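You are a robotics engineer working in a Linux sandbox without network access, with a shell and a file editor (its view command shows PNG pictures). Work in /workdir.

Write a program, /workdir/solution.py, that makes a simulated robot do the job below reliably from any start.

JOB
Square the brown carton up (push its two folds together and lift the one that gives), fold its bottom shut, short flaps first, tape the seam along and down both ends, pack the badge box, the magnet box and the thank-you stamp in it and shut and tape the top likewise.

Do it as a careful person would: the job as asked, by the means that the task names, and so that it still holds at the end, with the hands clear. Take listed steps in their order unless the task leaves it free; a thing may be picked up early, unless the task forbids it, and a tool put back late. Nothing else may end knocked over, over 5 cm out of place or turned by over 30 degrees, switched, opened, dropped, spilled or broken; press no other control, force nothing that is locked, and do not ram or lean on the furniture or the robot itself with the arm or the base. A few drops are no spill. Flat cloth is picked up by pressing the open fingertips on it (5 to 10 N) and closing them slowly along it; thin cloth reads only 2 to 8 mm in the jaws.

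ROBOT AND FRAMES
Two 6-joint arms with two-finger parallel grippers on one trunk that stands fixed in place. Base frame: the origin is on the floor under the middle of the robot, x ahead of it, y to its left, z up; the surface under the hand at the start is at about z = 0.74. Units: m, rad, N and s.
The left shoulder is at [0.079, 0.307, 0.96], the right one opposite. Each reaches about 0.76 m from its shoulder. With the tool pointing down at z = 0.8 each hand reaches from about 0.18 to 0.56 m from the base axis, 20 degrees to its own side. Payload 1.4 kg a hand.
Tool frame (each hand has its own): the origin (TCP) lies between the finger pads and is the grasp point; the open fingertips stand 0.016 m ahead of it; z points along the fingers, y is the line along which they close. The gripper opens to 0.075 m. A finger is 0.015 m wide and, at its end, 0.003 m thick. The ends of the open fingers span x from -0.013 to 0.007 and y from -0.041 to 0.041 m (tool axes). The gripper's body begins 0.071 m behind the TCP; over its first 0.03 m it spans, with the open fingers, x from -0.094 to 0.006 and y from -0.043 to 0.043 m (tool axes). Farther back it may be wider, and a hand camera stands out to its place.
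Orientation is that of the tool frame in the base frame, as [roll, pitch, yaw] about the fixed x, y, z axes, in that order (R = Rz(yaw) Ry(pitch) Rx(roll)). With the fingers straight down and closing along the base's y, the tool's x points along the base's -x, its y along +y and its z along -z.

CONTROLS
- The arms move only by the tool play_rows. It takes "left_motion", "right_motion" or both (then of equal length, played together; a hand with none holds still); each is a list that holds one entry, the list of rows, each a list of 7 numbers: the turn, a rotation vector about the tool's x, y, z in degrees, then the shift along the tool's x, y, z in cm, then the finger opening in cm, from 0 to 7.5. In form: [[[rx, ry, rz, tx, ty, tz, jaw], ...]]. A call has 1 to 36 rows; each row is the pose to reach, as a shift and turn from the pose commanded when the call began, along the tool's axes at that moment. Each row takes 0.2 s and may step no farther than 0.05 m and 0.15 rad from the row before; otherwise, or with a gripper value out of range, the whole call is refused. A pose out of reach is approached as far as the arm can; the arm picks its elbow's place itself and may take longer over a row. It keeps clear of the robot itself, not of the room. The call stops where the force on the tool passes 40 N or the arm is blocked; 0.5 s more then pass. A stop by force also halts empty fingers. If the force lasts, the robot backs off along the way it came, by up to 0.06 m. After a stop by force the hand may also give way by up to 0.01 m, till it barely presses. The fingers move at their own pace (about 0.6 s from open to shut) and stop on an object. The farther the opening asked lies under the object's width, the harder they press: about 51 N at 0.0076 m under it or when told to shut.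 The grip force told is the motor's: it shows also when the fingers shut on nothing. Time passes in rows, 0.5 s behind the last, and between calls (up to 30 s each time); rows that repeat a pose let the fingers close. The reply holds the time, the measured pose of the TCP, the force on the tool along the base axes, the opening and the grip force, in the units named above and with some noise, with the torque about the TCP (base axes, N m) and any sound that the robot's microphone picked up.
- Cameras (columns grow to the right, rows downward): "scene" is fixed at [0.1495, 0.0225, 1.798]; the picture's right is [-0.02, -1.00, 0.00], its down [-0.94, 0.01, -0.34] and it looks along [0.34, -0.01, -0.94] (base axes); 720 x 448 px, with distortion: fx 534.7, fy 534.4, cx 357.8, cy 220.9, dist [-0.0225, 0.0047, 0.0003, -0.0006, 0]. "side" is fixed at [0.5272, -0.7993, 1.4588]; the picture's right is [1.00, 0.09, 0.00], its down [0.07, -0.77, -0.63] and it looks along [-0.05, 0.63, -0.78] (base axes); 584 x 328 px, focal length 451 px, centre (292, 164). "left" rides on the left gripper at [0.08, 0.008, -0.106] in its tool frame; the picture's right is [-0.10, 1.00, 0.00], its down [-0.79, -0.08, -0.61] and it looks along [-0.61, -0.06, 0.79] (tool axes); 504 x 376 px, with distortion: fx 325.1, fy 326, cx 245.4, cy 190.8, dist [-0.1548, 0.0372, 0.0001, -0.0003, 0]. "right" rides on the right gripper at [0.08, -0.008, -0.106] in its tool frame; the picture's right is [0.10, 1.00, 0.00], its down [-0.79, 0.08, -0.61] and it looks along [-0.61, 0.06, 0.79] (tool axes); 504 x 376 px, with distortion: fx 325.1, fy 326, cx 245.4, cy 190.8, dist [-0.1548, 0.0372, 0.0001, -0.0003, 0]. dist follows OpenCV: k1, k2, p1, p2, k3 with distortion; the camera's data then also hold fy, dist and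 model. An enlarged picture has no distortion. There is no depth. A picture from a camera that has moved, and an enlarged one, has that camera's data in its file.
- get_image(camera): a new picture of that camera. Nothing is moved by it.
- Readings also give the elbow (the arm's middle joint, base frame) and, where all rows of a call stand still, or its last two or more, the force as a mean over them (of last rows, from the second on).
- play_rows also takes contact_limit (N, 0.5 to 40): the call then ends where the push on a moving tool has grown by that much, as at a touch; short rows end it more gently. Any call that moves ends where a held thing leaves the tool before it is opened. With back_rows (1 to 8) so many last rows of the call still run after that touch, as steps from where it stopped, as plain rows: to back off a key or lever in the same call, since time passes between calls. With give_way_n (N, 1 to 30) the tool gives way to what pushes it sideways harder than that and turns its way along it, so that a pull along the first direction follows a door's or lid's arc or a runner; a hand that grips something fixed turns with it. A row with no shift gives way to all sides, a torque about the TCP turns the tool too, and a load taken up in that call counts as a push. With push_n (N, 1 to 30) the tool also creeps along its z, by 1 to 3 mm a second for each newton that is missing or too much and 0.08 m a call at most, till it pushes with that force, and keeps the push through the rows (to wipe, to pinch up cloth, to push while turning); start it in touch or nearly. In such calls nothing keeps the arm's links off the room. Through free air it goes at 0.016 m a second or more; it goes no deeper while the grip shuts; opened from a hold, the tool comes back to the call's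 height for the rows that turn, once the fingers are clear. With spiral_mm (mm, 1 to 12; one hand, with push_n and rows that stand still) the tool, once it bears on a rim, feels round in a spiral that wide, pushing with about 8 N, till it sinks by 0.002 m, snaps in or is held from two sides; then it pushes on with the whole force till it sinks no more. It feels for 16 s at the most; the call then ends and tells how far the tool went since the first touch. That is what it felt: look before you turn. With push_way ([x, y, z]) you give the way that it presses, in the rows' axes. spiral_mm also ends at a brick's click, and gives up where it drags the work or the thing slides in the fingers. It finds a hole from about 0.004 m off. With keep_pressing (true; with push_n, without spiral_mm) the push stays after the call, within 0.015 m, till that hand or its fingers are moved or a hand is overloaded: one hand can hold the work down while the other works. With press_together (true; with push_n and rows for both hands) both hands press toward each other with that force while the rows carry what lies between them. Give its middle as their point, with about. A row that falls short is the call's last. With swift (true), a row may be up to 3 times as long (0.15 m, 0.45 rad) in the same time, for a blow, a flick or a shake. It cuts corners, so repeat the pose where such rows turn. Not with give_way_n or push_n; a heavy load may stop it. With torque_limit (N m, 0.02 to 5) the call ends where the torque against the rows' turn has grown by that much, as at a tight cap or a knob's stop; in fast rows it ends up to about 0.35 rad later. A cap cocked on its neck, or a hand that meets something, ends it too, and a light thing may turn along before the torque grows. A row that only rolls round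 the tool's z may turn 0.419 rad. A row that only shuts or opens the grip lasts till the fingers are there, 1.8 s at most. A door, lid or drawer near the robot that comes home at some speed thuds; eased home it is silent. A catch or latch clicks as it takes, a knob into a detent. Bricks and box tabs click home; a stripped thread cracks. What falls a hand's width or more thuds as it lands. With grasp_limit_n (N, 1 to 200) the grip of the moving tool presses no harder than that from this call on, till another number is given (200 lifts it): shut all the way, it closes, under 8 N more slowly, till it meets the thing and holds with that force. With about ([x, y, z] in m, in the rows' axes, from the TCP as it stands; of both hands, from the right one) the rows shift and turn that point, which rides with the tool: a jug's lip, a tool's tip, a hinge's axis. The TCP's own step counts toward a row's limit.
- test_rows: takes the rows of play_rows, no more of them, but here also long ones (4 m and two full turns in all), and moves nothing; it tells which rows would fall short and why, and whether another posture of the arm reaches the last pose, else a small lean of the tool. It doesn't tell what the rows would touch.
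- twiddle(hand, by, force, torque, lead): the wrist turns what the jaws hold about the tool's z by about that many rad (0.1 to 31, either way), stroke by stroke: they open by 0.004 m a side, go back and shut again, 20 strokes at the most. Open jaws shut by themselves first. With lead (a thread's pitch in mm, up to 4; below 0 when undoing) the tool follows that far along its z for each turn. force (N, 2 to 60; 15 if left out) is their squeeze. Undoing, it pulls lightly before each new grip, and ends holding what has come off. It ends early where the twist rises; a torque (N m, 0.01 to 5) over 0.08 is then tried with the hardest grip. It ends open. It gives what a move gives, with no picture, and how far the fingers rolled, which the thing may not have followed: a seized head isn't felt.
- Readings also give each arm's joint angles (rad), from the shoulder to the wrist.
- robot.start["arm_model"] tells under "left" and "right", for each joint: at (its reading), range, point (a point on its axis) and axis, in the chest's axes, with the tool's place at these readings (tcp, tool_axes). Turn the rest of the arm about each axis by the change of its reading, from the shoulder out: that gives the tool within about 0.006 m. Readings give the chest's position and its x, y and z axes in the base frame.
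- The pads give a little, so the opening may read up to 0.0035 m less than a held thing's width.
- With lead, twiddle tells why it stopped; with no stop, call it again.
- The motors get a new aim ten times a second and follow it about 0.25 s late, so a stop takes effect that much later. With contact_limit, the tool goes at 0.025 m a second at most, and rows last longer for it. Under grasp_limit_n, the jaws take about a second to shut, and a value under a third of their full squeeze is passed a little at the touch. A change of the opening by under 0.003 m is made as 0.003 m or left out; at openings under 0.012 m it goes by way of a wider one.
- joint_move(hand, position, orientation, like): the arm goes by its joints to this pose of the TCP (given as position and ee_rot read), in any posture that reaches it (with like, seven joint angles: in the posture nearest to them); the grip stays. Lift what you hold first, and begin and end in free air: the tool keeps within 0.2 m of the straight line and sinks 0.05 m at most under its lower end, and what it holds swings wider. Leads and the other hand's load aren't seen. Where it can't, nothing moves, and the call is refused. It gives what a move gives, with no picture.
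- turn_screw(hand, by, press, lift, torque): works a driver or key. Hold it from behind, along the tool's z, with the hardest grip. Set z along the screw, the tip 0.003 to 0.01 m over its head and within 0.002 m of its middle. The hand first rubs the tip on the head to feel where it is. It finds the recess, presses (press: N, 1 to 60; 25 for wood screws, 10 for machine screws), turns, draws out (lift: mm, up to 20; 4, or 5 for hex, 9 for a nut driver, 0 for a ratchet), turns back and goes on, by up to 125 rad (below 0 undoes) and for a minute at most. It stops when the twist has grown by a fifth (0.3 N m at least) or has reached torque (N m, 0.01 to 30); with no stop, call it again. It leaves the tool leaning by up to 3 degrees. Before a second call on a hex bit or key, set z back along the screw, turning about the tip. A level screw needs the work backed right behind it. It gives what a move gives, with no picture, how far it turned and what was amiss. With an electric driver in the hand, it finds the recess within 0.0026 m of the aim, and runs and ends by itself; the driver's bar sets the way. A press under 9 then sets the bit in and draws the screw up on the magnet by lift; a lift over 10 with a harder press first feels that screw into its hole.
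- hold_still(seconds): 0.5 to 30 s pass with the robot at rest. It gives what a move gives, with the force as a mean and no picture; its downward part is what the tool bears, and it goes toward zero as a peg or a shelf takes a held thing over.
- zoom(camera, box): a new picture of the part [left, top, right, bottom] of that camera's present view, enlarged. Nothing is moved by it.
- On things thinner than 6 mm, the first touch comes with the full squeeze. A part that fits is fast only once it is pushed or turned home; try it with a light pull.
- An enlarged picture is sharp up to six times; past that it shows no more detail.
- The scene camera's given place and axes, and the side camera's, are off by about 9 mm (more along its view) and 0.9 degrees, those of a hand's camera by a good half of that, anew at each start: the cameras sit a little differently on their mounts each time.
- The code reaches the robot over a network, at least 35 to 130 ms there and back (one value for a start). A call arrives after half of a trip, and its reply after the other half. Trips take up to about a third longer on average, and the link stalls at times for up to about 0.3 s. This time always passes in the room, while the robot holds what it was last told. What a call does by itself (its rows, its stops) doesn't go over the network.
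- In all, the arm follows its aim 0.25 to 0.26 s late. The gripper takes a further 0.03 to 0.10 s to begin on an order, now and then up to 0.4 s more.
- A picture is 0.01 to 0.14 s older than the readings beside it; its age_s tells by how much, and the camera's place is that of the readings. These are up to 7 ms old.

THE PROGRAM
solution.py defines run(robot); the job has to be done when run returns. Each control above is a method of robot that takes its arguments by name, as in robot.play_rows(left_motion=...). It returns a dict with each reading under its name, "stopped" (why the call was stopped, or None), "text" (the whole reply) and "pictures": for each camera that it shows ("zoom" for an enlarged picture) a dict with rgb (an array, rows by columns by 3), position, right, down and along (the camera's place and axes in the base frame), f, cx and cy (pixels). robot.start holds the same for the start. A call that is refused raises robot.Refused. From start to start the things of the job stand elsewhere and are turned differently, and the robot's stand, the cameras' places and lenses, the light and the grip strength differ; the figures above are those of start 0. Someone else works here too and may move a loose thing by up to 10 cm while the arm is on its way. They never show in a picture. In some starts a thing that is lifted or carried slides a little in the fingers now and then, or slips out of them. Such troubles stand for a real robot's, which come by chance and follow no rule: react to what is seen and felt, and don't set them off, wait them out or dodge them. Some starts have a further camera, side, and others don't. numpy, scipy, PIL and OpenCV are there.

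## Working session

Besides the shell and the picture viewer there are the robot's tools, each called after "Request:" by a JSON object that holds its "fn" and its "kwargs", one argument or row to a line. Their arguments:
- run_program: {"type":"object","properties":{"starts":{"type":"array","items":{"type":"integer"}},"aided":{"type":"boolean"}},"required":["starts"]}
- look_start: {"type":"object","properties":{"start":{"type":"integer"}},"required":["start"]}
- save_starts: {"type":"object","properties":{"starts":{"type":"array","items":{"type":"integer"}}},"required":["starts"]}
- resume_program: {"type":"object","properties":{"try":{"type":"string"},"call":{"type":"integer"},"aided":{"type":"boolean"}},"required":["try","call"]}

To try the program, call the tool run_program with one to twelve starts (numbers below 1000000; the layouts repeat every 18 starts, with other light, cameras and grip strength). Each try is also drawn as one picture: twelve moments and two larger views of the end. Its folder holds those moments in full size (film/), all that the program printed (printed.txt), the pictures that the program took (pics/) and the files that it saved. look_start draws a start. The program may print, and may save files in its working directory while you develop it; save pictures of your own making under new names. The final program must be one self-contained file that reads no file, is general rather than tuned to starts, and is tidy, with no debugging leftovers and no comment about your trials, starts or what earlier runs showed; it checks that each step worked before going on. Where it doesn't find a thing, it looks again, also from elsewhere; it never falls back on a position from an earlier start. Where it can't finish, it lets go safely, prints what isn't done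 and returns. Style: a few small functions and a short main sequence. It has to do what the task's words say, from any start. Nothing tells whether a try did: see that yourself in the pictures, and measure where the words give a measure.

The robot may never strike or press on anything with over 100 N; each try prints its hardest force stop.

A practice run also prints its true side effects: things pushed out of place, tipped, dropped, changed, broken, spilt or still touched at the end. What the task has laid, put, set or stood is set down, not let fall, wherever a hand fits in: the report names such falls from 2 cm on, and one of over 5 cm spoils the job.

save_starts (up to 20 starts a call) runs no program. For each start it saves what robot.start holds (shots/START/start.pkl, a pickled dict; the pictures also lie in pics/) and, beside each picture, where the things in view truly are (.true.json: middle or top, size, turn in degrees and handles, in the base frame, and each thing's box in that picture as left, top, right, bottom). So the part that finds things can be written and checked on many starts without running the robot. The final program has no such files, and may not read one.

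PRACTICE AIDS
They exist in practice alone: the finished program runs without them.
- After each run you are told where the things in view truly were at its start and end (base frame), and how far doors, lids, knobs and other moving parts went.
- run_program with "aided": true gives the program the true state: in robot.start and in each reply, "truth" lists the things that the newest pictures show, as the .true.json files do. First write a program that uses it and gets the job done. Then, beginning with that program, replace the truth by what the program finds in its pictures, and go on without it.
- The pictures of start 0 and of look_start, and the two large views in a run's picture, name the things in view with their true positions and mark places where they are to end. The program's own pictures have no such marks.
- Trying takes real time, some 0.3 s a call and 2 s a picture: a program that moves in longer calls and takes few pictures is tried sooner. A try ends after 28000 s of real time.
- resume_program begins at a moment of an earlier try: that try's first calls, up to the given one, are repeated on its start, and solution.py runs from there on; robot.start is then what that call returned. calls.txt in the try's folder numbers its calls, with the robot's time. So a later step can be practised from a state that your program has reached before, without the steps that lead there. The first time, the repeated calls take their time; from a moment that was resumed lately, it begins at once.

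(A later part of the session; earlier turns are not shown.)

View /workdir/v/m.png

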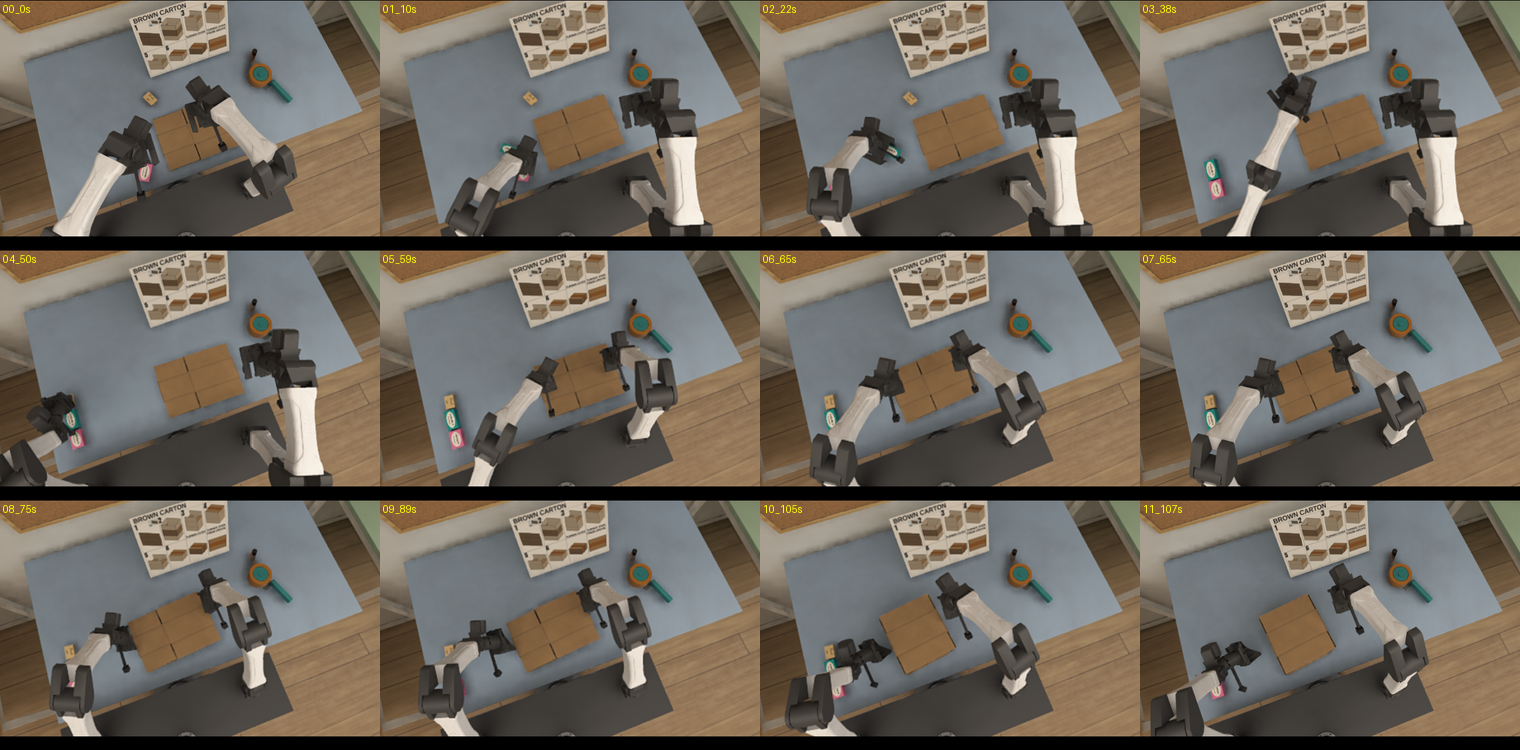

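```bash
cd /workdir; ls; ls dev; wc -l dev/base.py dev/rig.py dev/gun.py dev/aid.py dev/see.py dev/off.py dev/t_cal2.py; cat b.sh r.py l.sh; cat dev/base.py dev/rig.py
```

```text
b.sh
dev
l.sh
m.py
pics
r.py
runs
shots
solution.py
start0
v
aid.py
base.py
clear.py
e1.py
e10.py
e11.py
e12.py
e13.py
e14.py
e15.py
e16.py
e17.py
e18.py
e19.py
e2.py
e20.py
e21.py
e22.py
e23.py
e24.py
e25.py
e26.py
e27.py
e3.py
e4.py
e5.py
e6.py
e7.py
e8.py
e9.py
gun.py
lay.pkl
off.py
rect.py
rig.py
see.py
t2.py
t3.py
t_cal.py
t_cal2.py
t_gun.py
t_kin.py
t_stiff.py
   45 dev/base.py
  122 dev/rig.py
   23 dev/gun.py
  175 dev/aid.py
   72 dev/see.py
   31 dev/off.py
   32 dev/t_cal2.py
  500 total
cat dev/base.py dev/rig.py "$@" > solution.py; python3 -c "import ast;ast.parse(open('solution.py').read())"
#!/usr/bin/env python3
# r.py run call files... : build solution.py that resumes
import sys,glob,pickle,os
run,call=int(sys.argv[1]),int(sys.argv[2])
d=[r for r in glob.glob('runs/*') if int(os.path.basename(r).split('_')[0])==run][0]
L=pickle.load(open(d+'/log.pkl','rb')); e=dict(L[call-1]); e['n']=call; e.setdefault('T',{})
st=int(os.path.basename(d).split('start')[1].split('_')[0])
P=pickle.load(open(f'shots/{st}/start.pkl','rb'))['pictures']
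e['cams']={c:{**{k:v for k,v in P[c].items() if k!='rgb'},'shape':P[c]['rgb'].shape[:2]} for c in('scene','side') if c in P}
src=''.join(open(f).read() for f in ['dev/base.py','dev/rig.py']+sys.argv[3:])
open('solution.py','w').write(src+'\nRESUME=%r\n'%pickle.dumps(e)); compile(src,'s','exec'); print(os.path.basename(d),call)
d=$(ls -d runs/* | sort -t/ -k2 -n | tail -1); echo $d; date +%T; cat $d/log.txt | tail -${1:-80}
import numpy as np, json, pickle, time
from scipy.spatial.transform import Rotation as Rot
np.set_printoptions(precision=4,suppress=True,linewidth=200)
X,Y,Z=np.eye(3)
D2R=np.pi/180
def rv(v): return Rot.from_rotvec(v).as_matrix()
def logr(R): return Rot.from_matrix(R).as_rotvec()
def rpy(a): return Rot.from_euler('xyz',a).as_matrix()
def unit(v): v=np.asarray(v,float); return v/np.linalg.norm(v)
def frame(z,y):
    z=unit(z); y=np.asarray(y,float); y=unit(y-z*(y@z)); return np.column_stack([np.cross(y,z),y,z])
def Rx(a): c,s=np.cos(a),np.sin(a); return np.array([[1,0,0],[0,c,-s],[0,s,c]])
def Ry(a): c,s=np.cos(a),np.sin(a); return np.array([[c,0,s],[0,1,0],[-s,0,c]])
def Rz(a): c,s=np.cos(a),np.sin(a); return np.array([[c,-s,0],[s,c,0],[0,0,1]])
QLO=np.array([-2.583,-1.536,0.035,-1.536,0.035,-2.059]); QHI=np.array([3.019,2.059,3.054,1.536,3.107,2.059])
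MIR=np.diag([1.,-1,1]); T0=np.array([[1.,0,0],[0,0,1],[0,-1,0]])
def fk(h,q,links=False):
    R=Rz(q[0]); p0=np.array([0.06,-0.3,0.96]); p1=p0+R@[0.02,0,0]; ax=[Z,R[:,1],R[:,1],R[:,1]]
    R=R@Ry(q[1]); p2=p1+R@[0,0,0.264]
    R=R@Ry(q[2]); p3=p2+R@[-0.06,0,0.245]
    R=R@Ry(q[3]); w=p3+R@[0,0,0.074]; ax.append(R[:,0])
    R=R@Rx(q[4]); ax.append(R[:,1]); R=R@Ry(q[5])@T0
    p=w+R@[0.044,0,0.1663]
    P=np.array([p0,p1,p2,p3,w,w]); ax=np.array(ax)
    if h=='left': p=MIR@p; R=MIR@R@MIR; P=P@MIR; ax=-ax@MIR
    return (p,R,P,ax) if links else (p,R)
def ik(h,p,R):
    p=np.asarray(p,float)
    if h=='left': p=MIR@p; R=MIR@R@MIR
    w=p-R@[0.044,0,0.1663]-[0.06,-0.3,0.96]
    q1=np.arctan2(w[1],w[0]); M=Rz(-q1)@R; z=M[:,2]
    q5=np.arccos(np.clip(z[1],-1,1)); s=np.arctan2(z[0],z[2])
    if s<-1.0: s+=2*np.pi
    N=(Ry(s)@Rx(q5)).T@M@T0.T; q6=np.arctan2(N[0,2],N[0,0])
    a=np.hypot(w[0],w[1])-0.02-0.074*np.sin(s); b=w[2]-0.074*np.cos(s)
    l1=0.264; l2=np.hypot(0.06,0.245); d=np.hypot(a,b)
    c=(d*d-l1*l1-l2*l2)/(2*l1*l2); e=np.arccos(np.clip(c,-1,1))
    q2=np.arctan2(a,b)-np.arctan2(l2*np.sin(e),l1+l2*np.cos(e)); q3=e+np.arctan2(0.06,0.245)
    q=np.array([q1,q2,q3,s-q2-q3,q5,q6])
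    m=min((q-QLO).min(),(QHI-q).min(),(l1+l2-d)*20)
    return q,m
def jq(r,h): return np.array(r[h+'_joint angles'])[[0,1,3,4,5,6]]
def jac(h,q,at=None):
    p,R,P,ax=fk(h,q,True)
    return np.vstack([np.cross(ax,(p if at is None else at)-P).T,ax.T])
HANDS=('left','right')
_LOG=open('log.txt','w')
def log(*a): print(*a,file=_LOG,flush=True)
def lerp(a,b,t):
    return (a[0]+(b[0]-a[0])*t, a[1]@rv(logr(a[1].T@b[1])*t))
KP=np.array([80,80,80,10,10,10.])
BAND=np.radians([0.3,1.3,1.0,1.2,0.95,0.85])
class Rig:
    def __init__(s,robot):
        s.robot=robot; s.r=robot.start; s.log=[]; s.T=truth(s.r)
        s.cmd={}; s.aim={}; s.lead={}; s.jaw={}; s.push={}; s.load={h:(0,np.zeros(3)) for h in HANDS}; s.mem={}
        if 'left_position' not in s.r: s.r=pickle.loads(RESUME)['r']
        for h in HANDS: s.resync(h); s.jaw[h]=s.r[h+'_finger_gap']*100
        if 'RESUME' in globals():
            e=pickle.loads(RESUME); s.log=[None]*e['n']; s.cams=e['cams']; s.T={**e['T'],**s.T}
            s.cmd,s.aim,s.lead,s.jaw,s.push=[e[k] for k in('cmd','aim','lead','jaw','push')]; s.load=e.get('load',s.load); s.mem=e.get('mem',{})
    def state(s): return pickle.dumps((s.cmd,s.aim,s.lead,s.jaw))
    def resync(s,h): s.cmd[h]=s.aim[h]=s.pose(h); s.lead[h]=np.zeros(6); s.push[h]=np.zeros(6)
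    def command(s,h,q,w):
        W,c=s.load[h]; w=w+np.r_[W*Z,np.cross(fk(h,q)[1]@c,W*Z)]
        return fk(h,np.clip(q+s.lead[h]+jac(h,q).T@w/KP,QLO+0.005,QHI-0.005))
    def pose(s,h): return np.array(s.r[h+'_position']),rpy(s.r[h+'_ee_rot'])
    def force(s,h): return np.array(s.r.get(h+'_mean force',s.r[h+'_ft_force']))
    def note(s,r,tag=''):
        s.r=r
        if 'truth' in r: s.T.update(truth(r))
        s.log.append(dict(r={k:v for k,v in r.items() if k!='pictures'},cmd=dict(s.cmd),aim=dict(s.aim),lead=dict(s.lead),push=dict(s.push),T=dict(s.T),jaw=dict(s.jaw),load=dict(s.load),mem=dict(s.mem),tag=tag))
        for k,v in r.items():
            if k not in('stops so far','heard') and not k.startswith('stopped in') and (k=='stopped' and v or isinstance(v,str) and k not in('text','stopped') or 'sound' in k): log('  !!',len(s.log),k,v)
        return r
    def send(s,rows,**k):
        out={h:[] for h in rows}; last=dict(s.cmd)
        for i in range(len(next(iter(rows.values())))):
            m=max(int(max(np.linalg.norm(rows[h][i][0]-last[h][0])/0.048,np.linalg.norm(logr(last[h][1].T@rows[h][i][1]))/0.145))+1 for h in rows)
            for h in rows:
                out[h]+=[lerp(last[h],rows[h][i],j/m)+(rows[h][i][2],) for j in range(1,m+1)]; last[h]=rows[h][i]
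        N=len(out[h]); size=int(np.ceil(N/np.ceil(N/36)))
        for a in range(0,N,size):
            kw={}
            for h in out:
                p0,R0=s.cmd[h]
                kw[h+'_motion']=[[[float(x) for x in (*np.degrees(logr(R0.T@R)),*(100*R0.T@(p-p0)),np.clip(j,0,7.5))] for p,R,j in out[h][a:a+size]]]
            r=s.robot.play_rows(**kw,**k)
            for h in out:
                p,R,j=out[h][a:a+size][-1]; s.cmd[h]=(p,R); s.jaw[h]=j
            if r['stopped'] or any('out of reach' in k for k in r):
                s.r=r
                for h in out: s.resync(h)
            s.note(r)
            if any('out of reach' in k for k in r) and getattr(s,'strict',True): s.pic('side'); s.save(); raise SystemExit
            if r['stopped'] or any('out of reach' in k for k in r): break
        return r
    def play(s,paths,step=0.03,turn=0.1,hold=0,joint=False,rows_min=1,**k):
        """paths: hand -> list of (p,R[,jaw]) way points, the same count for each hand"""
        n=len(next(iter(paths.values()))); rows={h:[] for h in paths}; jaw=dict(s.jaw)
        for i in range(n):
            m=rows_min
            for h,P in paths.items():
                m=max(m,int(np.ceil(max(np.linalg.norm(np.array(P[i][0])-s.aim[h][0])/step,np.linalg.norm(logr(s.aim[h][1].T@P[i][1]))/turn))))
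                if joint: m=max(m,int(np.abs(ik(h,*P[i][:2])[0]-ik(h,*s.aim[h])[0]).max()/turn))
            for h,P in paths.items():
                g=(np.array(P[i][0],float),P[i][1])
                if len(P[i])>2 and P[i][2] is not None: jaw[h]=P[i][2]
                q0=qa=ik(h,*s.aim[h])[0]; qb=ik(h,*g)[0]; bad=None
                wa=s.push[h]; wb=np.r_[P[i][3],np.zeros(3)][:6] if len(P[i])>3 else wa
                for j in range(1,m+1):
                    q,mm=(qa+(qb-qa)*j/m,1) if joint else ik(h,*lerp(s.aim[h],g,j/m))
                    if mm<0 or np.abs(q-q0).max()>0.5: bad=q
                    s.lead[h]=np.clip(s.lead[h]+6*(q-q0),np.minimum(-BAND,s.lead[h]),np.maximum(BAND,s.lead[h])); q0=q
                    rows[h].append(s.command(h,q,wa+(wb-wa)*j/m)+(jaw[h],))
                if bad is not None:
                    log('  ?? unreachable',h,g[0],bad); s.nbad=getattr(s,'nbad',0)+1
                    if s.nbad>6: s.save(); raise SystemExit
                s.aim[h]=g; s.push[h]=wb
        for h in rows: rows[h]+=[rows[h][-1]]*hold
        return s.send(rows,**k)
    def go(s,h,p,R=None,jaw=None,**k):
        return s.play({h:[(p,s.aim[h][1] if R is None else R,jaw)]},**k)
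    def by(s,h,d,**k): return s.go(h,s.aim[h][0]+d,**k)
    def grip(s,h,jaw,hold=3,**k): return s.send({h:[s.cmd[h]+(jaw,)]*hold},**k)
    def jump(s,h,p,R):
        r=s.robot.joint_move(hand=h,position=[float(x) for x in p],orientation=[float(x) for x in Rot.from_matrix(R).as_euler('xyz')])
        s.cmd[h]=s.aim[h]=(np.array(p,float),R); s.lead[h]=np.zeros(6); return s.note(r)
    def err(s,h):
        a=s.pose(h); return a[0]-s.aim[h][0], logr(a[1]@s.aim[h][1].T)
    def settle(s,hands=HANDS,n=2,tol=0.0015):
        for i in range(n):
            rows={}
            for h in hands:
                e,w=s.err(h)
                if np.linalg.norm(e)<tol and np.linalg.norm(w)<tol*10: continue
                qa=ik(h,*s.aim[h])[0]; e=qa-ik(h,*s.pose(h))[0]; pull=s.lead[h]+e
                new=np.where((pull*e>0)&(np.abs(pull)>0.7*BAND),pull,0.9*BAND*np.sign(e))
                s.lead[h]=np.where(np.abs(e)>0.12*BAND,new,s.lead[h])
                rows[h]=[s.command(h,qa,s.push[h])+(s.jaw[h],)]*2
            if not rows: break
            s.send(rows)
    def show(s,tag,hands=HANDS):
        t=f"#{len(s.log)} {tag} t={s.r['time']}"
        for h in hands:
            e,w=s.err(h); t+=f" |{h[0]} {np.round(s.pose(h)[0]*1000).astype(int)} e{np.round(e*1000).astype(int)}{np.round(np.degrees(w)).astype(int)} F{np.round(s.force(h)).astype(int)} g{s.r[h+'_finger_gap']*1000:.1f}"
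        log(t)
    def pic(s,cam,box=None):
        r=s.robot.get_image(camera=cam) if box is None else s.robot.zoom(camera=cam,box=[int(b) for b in box])
        if 'truth' in r: s.T.update(truth(r))
        p=r['pictures'][cam if box is None else 'zoom']
        s.log.append(dict(truth=r.get('truth'),tag='pic',cam=cam,box=box,cmd=dict(s.cmd),aim=dict(s.aim),lead=dict(s.lead),push=dict(s.push),T=dict(s.T),jaw=dict(s.jaw),load=dict(s.load),mem=dict(s.mem),r={k:v for k,v in s.r.items() if k!='pictures'}))
        return p
    def zoom_at(s,cam,p,size):
        c=s.cams[cam] if hasattr(s,'cams') and cam in s.cams else None
        if c is None:
            c=s.robot.start['pictures'].get(cam) if cam in('scene','side') else None
            if c is None: c=s.pic(cam)
            s.cams={**getattr(s,'cams',{}),cam:c}
        d=np.array(p)-c['position']; z=d@c['along']; u=c['cx']+c['f']*(d@c['right'])/z; v=c['cy']+c['f']*(d@c['down'])/z; w=c['f']*size/z/2
        H,W=c['rgb'].shape[:2] if 'rgb' in c else c['shape']
        return s.pic(cam,[max(0,u-w*1.4),max(0,v-w*.9),min(W,u+w*1.4),min(H,v+w*.9)])
    def save(s): pickle.dump(s.log,open('log.pkl','wb'))
def truth(r): return {t['name'].replace('brown carton','c').strip():t for t in r.get('truth',[])}
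def angles(T): return ' '.join(f"{k[2]}{'B' if 'bottom' in k else 'T' if 'top' in k else 'W'}={t['now']:.0f}" for k,t in sorted(T.items(),key=lambda kt:(kt[0].split()[2:],kt[0])) if 'now' in t)
def wr(F,R,at=0.012):
    F=np.array(F,float); return np.r_[F,np.cross(at*R[:,2],F)]
```

```bash
cd /workdir; cat dev/gun.py dev/aid.py
```

```text
ROLLER=np.array([0.1415,-0.051,0])
def gun_grip(phi,gx=-0.07): return np.array([gx,-0.017,0]),frame(X*np.sin(phi*D2R)-Z*np.cos(phi*D2R),Y)
def gunpose(roller,t,al):
    al=al*D2R; xg=-np.sin(al)*Z-np.cos(al)*t; yg=np.cos(al)*Z-np.sin(al)*t; Rg=np.column_stack([xg,yg,np.cross(xg,yg)]); return np.array(roller)-Rg@ROLLER,Rg
def look_pose(h,p,along,d,up=Z,off=0.22):
    sg=1 if h=='right' else -1
    Ct=frame(np.array([-0.61,0.06*sg,0.79])-off*np.array([-0.79,0.08*sg,-0.61]),[-0.79,0.08*sg,-0.61]); best=None
    for roll in np.arange(-180,180,15):
        along=unit(along); R=rv(along*roll*D2R)@frame(along,-up)@Ct.T; P=np.array(p)-d*along-R@[0.08,-0.008*sg,-0.106]
        m=min(ik(h,P,R)[1],0.3)-abs(roll)*0.0003
        if best is None or m>best[0]: best=(m,P,R)
    return best[1:]

class Gun:
    def __init__(s,g,phi=40,gx=-0.07):
        s.g=g; s.p,s.R=gun_grip(phi,gx); s.rol=s.R.T@(ROLLER-s.p); g.load['right']=(5.0,s.R.T@(np.array([0.008,0,0])-s.p))
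    def wp(s,roller,t,al,F=np.zeros(3)):
        c,Rg=gunpose(roller,t,al); R=Rg@s.R; F=np.array(F,float)
        return (c+Rg@s.p,R,None,np.r_[F,np.cross(R@s.rol,F)])
    def roller(s):
        p,R=s.g.pose('right'); return p+R@s.rol
    def say(s,tag):
        g=s.g; g.show(tag,['right']); G=g.T['teal tape gun']; log('      rol',np.round(s.roller()*1000),'M',g.r['right_moment'],'true',G['centre'],G['foot_top_z'],G['yaw'],G['tilt'],'cart',g.T['c']['centre'],g.T['c']['yaw'],[k for k in g.T if 'tape' in k and 'gun' not in k])
N0=np.zeros(3); TOP=0.74
def lean(d,deg): return -Z*np.cos(deg*D2R)+unit(d)*np.sin(deg*D2R)
def tipat(p,R,F=N0,jaw=0,d=0.015): return (np.array(p)-d*R[:,2],R,jaw,wr(F,R))
def best_frame(h,p,z,y):
    return max((frame(z,s*np.array(y)) for s in(1,-1)),key=lambda R:(min(ik(h,p,R)[1],0.3),-abs(ik(h,p,R)[0][5])))
def cframe(g):
    """centre of the walls, a (bottom to top), u (right wall to left wall), w (front to back), theta"""
    g.pic('side'); g.pic('scene'); T=g.T
    H2=np.array(T['c right wall']['pivot']); H4=np.array(T['c left wall']['pivot']); F=np.array(T['c']['centre'])
    a=-unit(T['c left wall']['axis']); u=F-H2; u=unit(u-a*(u@a))
    return (H2+H4)/2,a,u,np.cross(a,u),T['c left wall']['now']
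def home(g,hands=HANDS,z=1.06):
    P={}
    for h in hands:
        s=1 if h=='left' else -1; R=frame(lean(X,25),Y); P[h]=[(np.array([0.3,0.36*s,z]),R,None,N0)]
    g.play(P,joint=True,turn=0.14,step=0.045)
def park(g):
    for k,name in enumerate(sorted(('badge box','magnet box','thank-you stamp'),key=lambda n:g.T[n]['centre'][0])):
        t=g.T[name]; p=np.array(t['centre']); p[2]=TOP+0.02; e=Rz(t['yaw']*D2R)@X; y=np.cross(Z,e); h='left'
        rad=unit((p-[0.06,0.3,0])*[1,1,0])
        for tl in range(0,70,10):
            d=e*np.sign(e@rad); R=best_frame(h,p,lean(d if abs(e@rad)>0.5 else rad,tl),y)
            if min(ik(h,p,R)[1],ik(h,p+0.08*Z,R)[1])>0.1: break
        g.play({h:[(p+0.12*Z,R,7.5)]},joint=True,turn=0.14,step=0.045); g.go(h,p,step=0.02,hold=1)
        g.grip(h,0,hold=6,grasp_limit_n=15); g.show(name,[h])
        q=np.array([0.29+0.095*k,0.38,p[2]+0.002]); Rq=max((Rz(np.arctan2(s*y[0],s*y[1]))@R for s in(1,-1)),key=lambda R:ik(h,q,R)[1])
        g.play({h:[(p+0.08*Z,R),(q+0.08*Z,Rq)]},joint=True,turn=0.14,step=0.045); g.go(h,q,step=0.02,hold=1); g.grip(h,7.5,hold=3); g.by(h,0.1*Z,step=0.045)
    g.grip('left',0,hold=1,grasp_limit_n=200)
def flat(g):
    g.pic('side'); g.pic('scene'); b=g.T['c back wall']; a=-unit(b['axis']*np.array([1,1,0])); u=np.cross(Z,a); RF=np.array(b['pivot']); RF[2]=TOP
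    return RF+0.185*u,u
def arrange(g,goal=np.array([0.385,-0.075,TOP])):
    c,u=flat(g); y0=np.arctan2(-u[0],u[1])
    def at(f,z,F):
        cc=c+(goal-c)*f; uu=Rz(y0*(1-f))@Y
        return {h:[tipat(cc+s*0.12*uu+z*Z,frame(lean(X-s*Y,15),Y),-F*Z)] for h,s in(('left',1),('right',-1))}
    g.play(at(0,0.10,0),joint=True,turn=0.14,step=0.045); g.play(at(0,0.012,0),step=0.02); g.play(at(0,0.006,5),rows_min=3,hold=1)
    P=[at(f,0.006,5) for f in np.linspace(0.2,1,5)]; g.play({h:[p[h][0] for p in P] for h in HANDS},step=0.015,hold=2); g.show('dragged')
    g.play(at(1,0.08,0)); log(flat(g))
def square(g):
    T=g.T; c,u=flat(g); a=np.cross(u,Z)
    def Rs(tl,tr,fl=0,fr=0): return frame(lean(-u,tl)+fl*a,u),frame(lean(u,tr)+fr*a,u)
    def two(L,**k): return g.play({'left':[x[0] for x in L],'right':[x[1] for x in L]},**k)
    def say(s): g.show(s); log('     ',T['c left wall']['now'],T['c right wall']['pivot'],T['c back wall']['pivot'])
    def st(l,r,RL,RR,F,dl=N0,dr=N0): d=unit(l-r); return tipat(l,RL,-F*d+dl,d=0.012),tipat(r,RR,F*d+dr,d=0.012)
    RL,RR=Rs(10,10); l=c+0.2*u+0.005*Z; r=c-0.2*u+0.005*Z
    two([st(l+0.08*Z,r+0.08*Z,RL,RR,0),st(l+0.02*Z,r+0.02*Z,RL,RR,0)],hold=1); two([st(l,r,RL,RR,0)],step=0.005,hold=1)
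    l=l-0.018*u; r=r+0.018*u
    two([st(l,r,RL,RR,0)],step=0.005,hold=1); two([st(l,r,RL,RR,8,-2*Z,-Z)],rows_min=4,hold=1)
    r=r+0.02*Z; two([st(l,r,RL,RR,8,-2*Z,Z)],rows_min=5,hold=1); say('up'); d0=np.linalg.norm(g.pose('left')[0]-g.pose('right')[0])
    for t in [(15,0),(21,0),(27,0),(15,15),(9,0),(21,20),(35,0)]:
        two([st(l,r,*Rs(*t),21,-2*Z,Z)],turn=0.05,rows_min=5,hold=2); say(str(t))
        if T['c left wall']['now']>5: break
    H2=r+0.15*u*np.cos(7*D2R); H2[2]=TOP+0.003
    def arc(th,F):
        t=th*D2R; k=min(1,max(0,th-20)/60)
        return st(l+0.006*k*Z,H2+(0.15-0.012*k)*(-u*np.cos(t)+Z*np.sin(t))-0.006*k*(u*np.sin(t)+Z*np.cos(t)),*Rs(15+35*min(1,th/90),8*k,0.3*k,0.15*k),F)
    two([arc(*x) for x in((15,16),(25,12),(35,9),(50,6),(70,4),(90,3),(106,2))],step=0.01,rows_min=3,hold=1); say('106')
    def over(lam,eps,F=2.0,back=0):
        l_,e=lam*D2R,eps*D2R; w=u*np.sin(l_)+Z*np.cos(l_); n=u*np.cos(l_)-Z*np.sin(l_)
        return st(H2+0.22*(u*np.cos(e)+Z*np.sin(e))+0.008*w+(0.006+back)*n,H2+0.138*w-(0.006+back)*n,*Rs(50,8,0.3,0.15),F,0.5*Z*(eps>0))
    two([over(16,e) for e in range(5,46,5)],step=0.012,hold=3); say('max')
    two([over(16,e,1.5) for e in range(40,-1,-5)]+[over(8,0,0),over(0,0,0),over(-10,0,0,0.015)],step=0.012,hold=1); say('free')
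    two([tuple((g.aim[h][0]+0.04*s*u+0.03*Z,g.aim[h][1]) for h,s in(('left',1),('right',-1)))]); log(cframe(g))
SIDE={'left':1,'right':-1}
def cstate(g,tag=''):
    C,a,u,w,th=cframe(g); log('   carton',tag,np.round(C*1000),'a',np.round(a,2),'u',np.round(u,2),angles(g.T)); return C,a,u,w,th
def rolled(h,p,z,q6):
    R=frame(z,Y if abs(unit(z)[1])<0.9 else Z)
    for i in range(5): R=R@Rz(-SIDE[h]*(q6-ik(h,p,R)[0][5]))
    return R
def swing(g,path,v,half,roll=(-0.7,0.7),F=3,look=()):
    """path: list of grip centres"""
    def at(C,f,gap,F):
        out={}
        for h,s in SIDE.items():
            z=unit(-s*v-0.6*Z+0.3*np.cross(v,Z)); p=C+s*(half+gap)*v; out[h]=tipat(p,rolled(h,p,z,roll[0]+(roll[1]-roll[0])*f),-s*F*v,0,0.017)
        return out
    def run(L,**k): return g.play({h:[x[h] for x in L] for h in HANDS},**k)
    C0,C1=path[0][0],path[-1][0]
    run([at(C0+0.1*Z,0,0.05,0)],joint=True,turn=0.14,step=0.045); run([at(C0,0,0.03,0)],hold=1); run([at(C0,0,0.0,0)],step=0.008); run([at(C0,0,0,F)],rows_min=2,hold=1); g.show('pressed'); cstate(g)
    for C,f in path[1:]:
        run([at(C,f,0,F)],step=0.012,turn=0.08,hold=1); g.show('turn'); cstate(g)
    run([at(C1,1,0.01,0),at(C1,1,0.04,0)],step=0.01); g.show('let go')
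def stand(g,C,a,u,th,goal=np.array([0.395,0.03,0.]),yaw1=-68,beta=22,psi0=28,ug=0.01):
    h='right'; yaw0=np.arctan2(a[1],a[0])/D2R; gl=np.array([-0.1105,ug,0.075]); low=np.array([0.1255,ug,-0.075])
    Rl=frame([np.cos(beta*D2R),np.sin(beta*D2R),0],-Z); R0=Rz(yaw0*D2R); g0=C+R0@gl+0.005*a; g1=goal+Rz(yaw1*D2R)@Ry(np.pi/2)@gl
    def at(f):
        Rc=Rz((yaw0+(yaw1-yaw0)*f**1.5)*D2R)@Ry((psi0+(90-psi0)*f)*D2R); p=g0+(g1-g0)*np.array([f**2,f,0]); p[2]=0.742+(Rc@(gl-low))[2]
        return p,Rc@Rl,None,N0
    R=at(0)[1]; g0[2]=0.908; log(np.round([ik(h,*at(f)[:2])[1] for f in np.linspace(0,1,9)],2),ik(h,g0-0.06*R[:,2],R))
    g.play({h:[(g0-0.06*R[:,2]+0.1*Z,R,6.0,N0)]},joint=True,turn=0.14,step=0.045); g.go(h,g0-0.055*R[:,2]*[1,1,0]-0.003*Z,hold=1); g.go(h,g0,step=0.015,hold=1); g.show('in',[h]); cstate(g)
    g.grip(h,0,hold=3); g.show('pinch',[h]); cstate(g)
    for k in range(3):
        g.play({h:[at(f) for f in np.linspace(0,1,13)[1+4*k:5+4*k]]},step=0.015,turn=0.07,hold=1); g.show('up',[h]); cstate(g)
    g.grip(h,3.0,hold=2); g.by(h,-0.05*g.aim[h][1][:,2]); g.show('out',[h])
class Box:
    """standing carton: c on the table, u along the seam (far), v to the left, rim height"""
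    def __init__(s,g,rim):
        C,a,u,w,th=cstate(g); s.c=np.array([C[0],C[1],rim]); s.u=unit(u*[1,1,0]); s.u*=np.sign(s.u[0]); s.v=np.cross(Z,s.u)
    def at(s,u,v,z): return s.c+u*s.u+v*s.v+z*Z
    def dirn(s,fw,left): return unit(-Z+np.tan(fw*D2R)*s.u+np.tan(left*D2R)*s.v)
def two(g,L,**k): return g.play({h:[x[h] for x in L] for h in L[0]},**k)
def on_flap(B,e,half,z0,phi,r,off=0.004):
    f=phi*D2R; n=e*np.cos(f)+Z*np.sin(f)
    return B.c+half*e+z0*Z+r*(Z*np.cos(f)-e*np.sin(f))+off*n,-n
def shorts(g,B,tau=0.33):
    def both(d,z,dv=0,ln=33,jaw=5.5,k=1):
        o={}
        for h,s in SIDE.items():
            e=s*B.u; r=np.hypot(d,z); F=k*tau/r*(-e*z-Z*d)/r*min(1,max(0,np.arctan2(d,z)/0.5))
            p=B.c+e*(0.1085-d+0.029)+(z-0.003)*Z+s*dv*B.v
            R=max((frame(lean(-s*B.v,ln),t*B.u) for t in(1,-1)),key=lambda R:s*R[:,0]@B.v); o[h]=tipat(p,R,F,jaw,0.016)
        return o
    def st(t): g.show(t); cstate(g)
    two(g,[both(-0.025,0.095,0,47)],joint=True,turn=0.14,step=0.045); two(g,[both(-0.025,0.055,0,39)],hold=1)
    two(g,[both(-0.003,0.055,0,36),both(0.02,0.052),both(0.035,0.04,0.003,30),both(0.04,0.02,0.006,27),both(0.04,0.0,0.01,25),both(0.036,-0.026,0.012,24)],step=0.01,hold=1); st('126')
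    two(g,[both(0.044,-0.026,0.012,24,5.5,0.5)]); g.send({h:[g.cmd[h]+(1.7,)]*5 for h in HANDS}); st('squeezed')
    g.send({h:[g.cmd[h]+(5.5,)]*4 for h in HANDS}); two(g,[both(0.036,0.03,0.006,28,5.5,0),both(0.02,0.09,0,42,5.5,0)],hold=1); st('out')
def fing(p,R,F=N0,jaw=0,side=0,x=0.004):
    o=R@[x,side*(jaw/200+0.002),0.015]; F=np.array(F,float); return (np.array(p)-o,R,jaw,np.r_[F,np.cross(o,F)])
def hold_frame(B,ang=58,ln=55,roll=0):
    d=Rz(-ang*D2R)@B.u; return frame(lean(d,ln),np.cross(Z,d))@Rz(roll*D2R)
def tip(g,h,x=0.004):
    p,R=g.pose(h); return p+R@[x,0,0.015]
OTHER={'left':'right','right':'left'}
def longs(g,B,u0=-0.012):
    def fr(h,ang,ln): d=Rz(-SIDE[h]*ang*D2R)@B.u; return frame(lean(d,ln),np.cross(Z,d))
    def at(h,d,z,H=0,V=0,R=None,du=0):
        e=SIDE[h]*B.v; return fing(B.c+(0.077-d)*e+z*Z+(u0+du)*B.u,fr(h,30,33) if R is None else R,-H*e-V*Z,x=0)
    def brace(h,d,H=0,z=-0.012): return at(h,d,z,H,0,fr(h,45,45))
    def st(t): g.show(t); cstate(g)
    def depth(h): return 0.077-SIDE[h]*(tip(g,h,0)-B.c)@B.v
    def fold(h,Rend=None):
        o=OTHER[h]; H=5
        two(g,[{h:at(h,-0.006,0.052),o:brace(o,-0.002)},{h:at(h,0,0.052,2.5),o:brace(o,0,2.5)}],step=0.015)
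        for i in range(4):
            two(g,[{h:at(h,0.032,0.052,H,1.5),o:brace(o,0,H)}],step=0.012); d=depth(h)+depth(o); st(f'{h} d={d:.3f}')
            if d>0.024: break
            H+=2
        two(g,[{h:at(h,0.047,0.03,H*0.7,5),o:brace(o,0,H*0.6)},{h:at(h,0.053,0.003,0,9,Rend),o:brace(o,-0.003,0)}],step=0.012); st('down')
    two(g,[{'right':at('right',-0.03,0.09),'left':brace('left',-0.035,0,0.08)}],joint=True,turn=0.14,step=0.045); two(g,[{'right':at('right',-0.025,0.052),'left':brace('left',-0.025)}])
    fold('right')
    two(g,[{'right':at('right',0.03,0.055),'left':brace('left',-0.02)},{'right':at('right',-0.025,0.04),'left':at('left',-0.02,0.052)},{'right':brace('right',-0.02),'left':at('left',-0.02,0.052)}]); st('swap')
    RL=hold_frame(B); fold('left',RL); R=fr('right',50,45)
    g.play({'right':[at('right',-0.02,0.02,R=R),at('right',-0.01,0.06,R=R,du=0.04),at('right',0.03,0.052,R=R,du=0.04)]})
    g.play({'right':[at('right',0.043,0.025,1.5,4,R,0.04),at('right',0.048,0.003,0,9,R,0.04)]},step=0.012); st('both')
    p=B.at(u0,0.02,0.003)
    g.play({'left':[fing(p,hold_frame(B,roll=12*min(1,j/2)),-9*Z,j,1,0) for j in(1.5,3,4.5,6,7.5)]+[fing(p-0.0395*RL[:,1],RL,-15*Z,7.5,0,0)]},step=0.012,hold=1); st('spread')
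    g.play({'right':[(g.aim['right'][0]+0.04*Z-0.05*B.v,g.aim['right'][1],None,N0)]}); st('held')
def take_gun(g,phi=35,gx=-0.05):
    G=g.T['teal tape gun']; c=np.array(G['centre']); Rg=Rz(G['yaw']*D2R); p,R=gun_grip(phi,gx); P=c+Rg@p; RR=Rg@R
    g.play({'right':[(P+0.12*Z-0.03*RR[:,2],RR,6,N0)]},joint=True,turn=0.14,step=0.045); g.go('right',P+0.04*Z); g.go('right',P,step=0.01,hold=1); g.settle(['right'])
    g.grip('right',0,hold=4); gun=Gun(g,phi,gx); g.by('right',0.08*Z,step=0.02); g.by('right',0.15*Z); g.mem['gun']=(P,RR); return gun
from scipy.optimize import least_squares
def gun_true(g,gun):
    G=g.T['teal tape gun']; c=np.array(G['centre']); R0=g.pose('right')[1]@gun.R.T
    def res(w):
        R=rv(w)@R0; return np.r_[(R@[-0.0935,-0.017,0]-np.array(G['handles'][0])+c)/0.0005,(np.arctan2(R[1,0],R[0,0])/D2R-G['yaw'])/0.3,(np.arccos(R[2,2])/D2R-G['tilt'])/0.3,w/0.3]
    R=rv(least_squares(res,np.zeros(3)).x)@R0; return c+R@ROLLER,R,logr(R@R0.T)
def box_now(g,rim):
    T=g.T; B=Box.__new__(Box); c=np.array(T['c inside']['top']); B.c=np.array([c[0],c[1],rim]); B.u=Rz(T['c inside']['yaw']*D2R)@X; B.u*=np.sign(B.u[0]); B.v=np.cross(Z,B.u); return B
class Roll:
    def __init__(s,g,gun,B):
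        s.g,s.gun,s.B=g,gun,B; s.ex=np.zeros(3); s.A=np.array([B.u,B.v,Z]); s.F=np.zeros(3); s.M=np.zeros(3); s.off=np.zeros(3); s.rot=np.zeros(3); s.F,s.M,s.off,s.rot=g.mem.get('roll',(s.F,s.M,s.off,s.rot))
    def wp(s,p,al,F=N0):
        c,Rg=gunpose(N0,-s.B.u,al); R=rv(-s.rot)@rv(s.A.T@np.radians(s.ex))@Rg@s.gun.R; F=s.A.T@(np.array(F)+s.F)
        return (s.B.c+s.A.T@np.array(p)-s.off-R@s.gun.rol,R,None,np.r_[F,np.cross(R@s.gun.rol,F)+s.M])
    def go(s,pts,al,n=None,F=N0,tag='',gain=0.7,step=0.006,**k):
        g=s.g; r=g.play({'right':[s.wp(p,al,F) for p in pts]},step=step,hold=1,**k)
        P,R,w=gun_true(g,s.gun); read=s.gun.roller(); s.off+=0.7*(P-read-s.off); s.rot+=0.7*(w-s.rot)
        s.at=s.A@(P-s.B.c); e=np.array(pts[-1])-s.A@(read+s.off-s.B.c)
        if n is not None: e=e-np.array(n)*(e@n)
        s.F=s.F+gain*110*e; g.mem['roll']=(s.F,s.M.copy(),s.off.copy(),s.rot.copy()); G=g.T['teal tape gun']
        log(f"#{len(g.log)} {tag} aim{np.round(np.array(pts[-1])*1000).astype(int)} true{np.round(s.at*1000).astype(int)} off{np.round(s.A@s.off*1000).astype(int)} Fi{np.round(s.F,1)} Fr{np.round(s.A@g.force('right')).astype(int)} yaw{G['yaw']-np.arctan2(s.B.u[1],s.B.u[0])/D2R:.0f} tilt{G['tilt']} al{np.arcsin(-R[2,0])/D2R:.0f} box{np.round(s.A@(np.array(g.T['c inside']['top'])-s.B.c)*1000).astype(int)[:2]} {r.get('heard','')}")
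```

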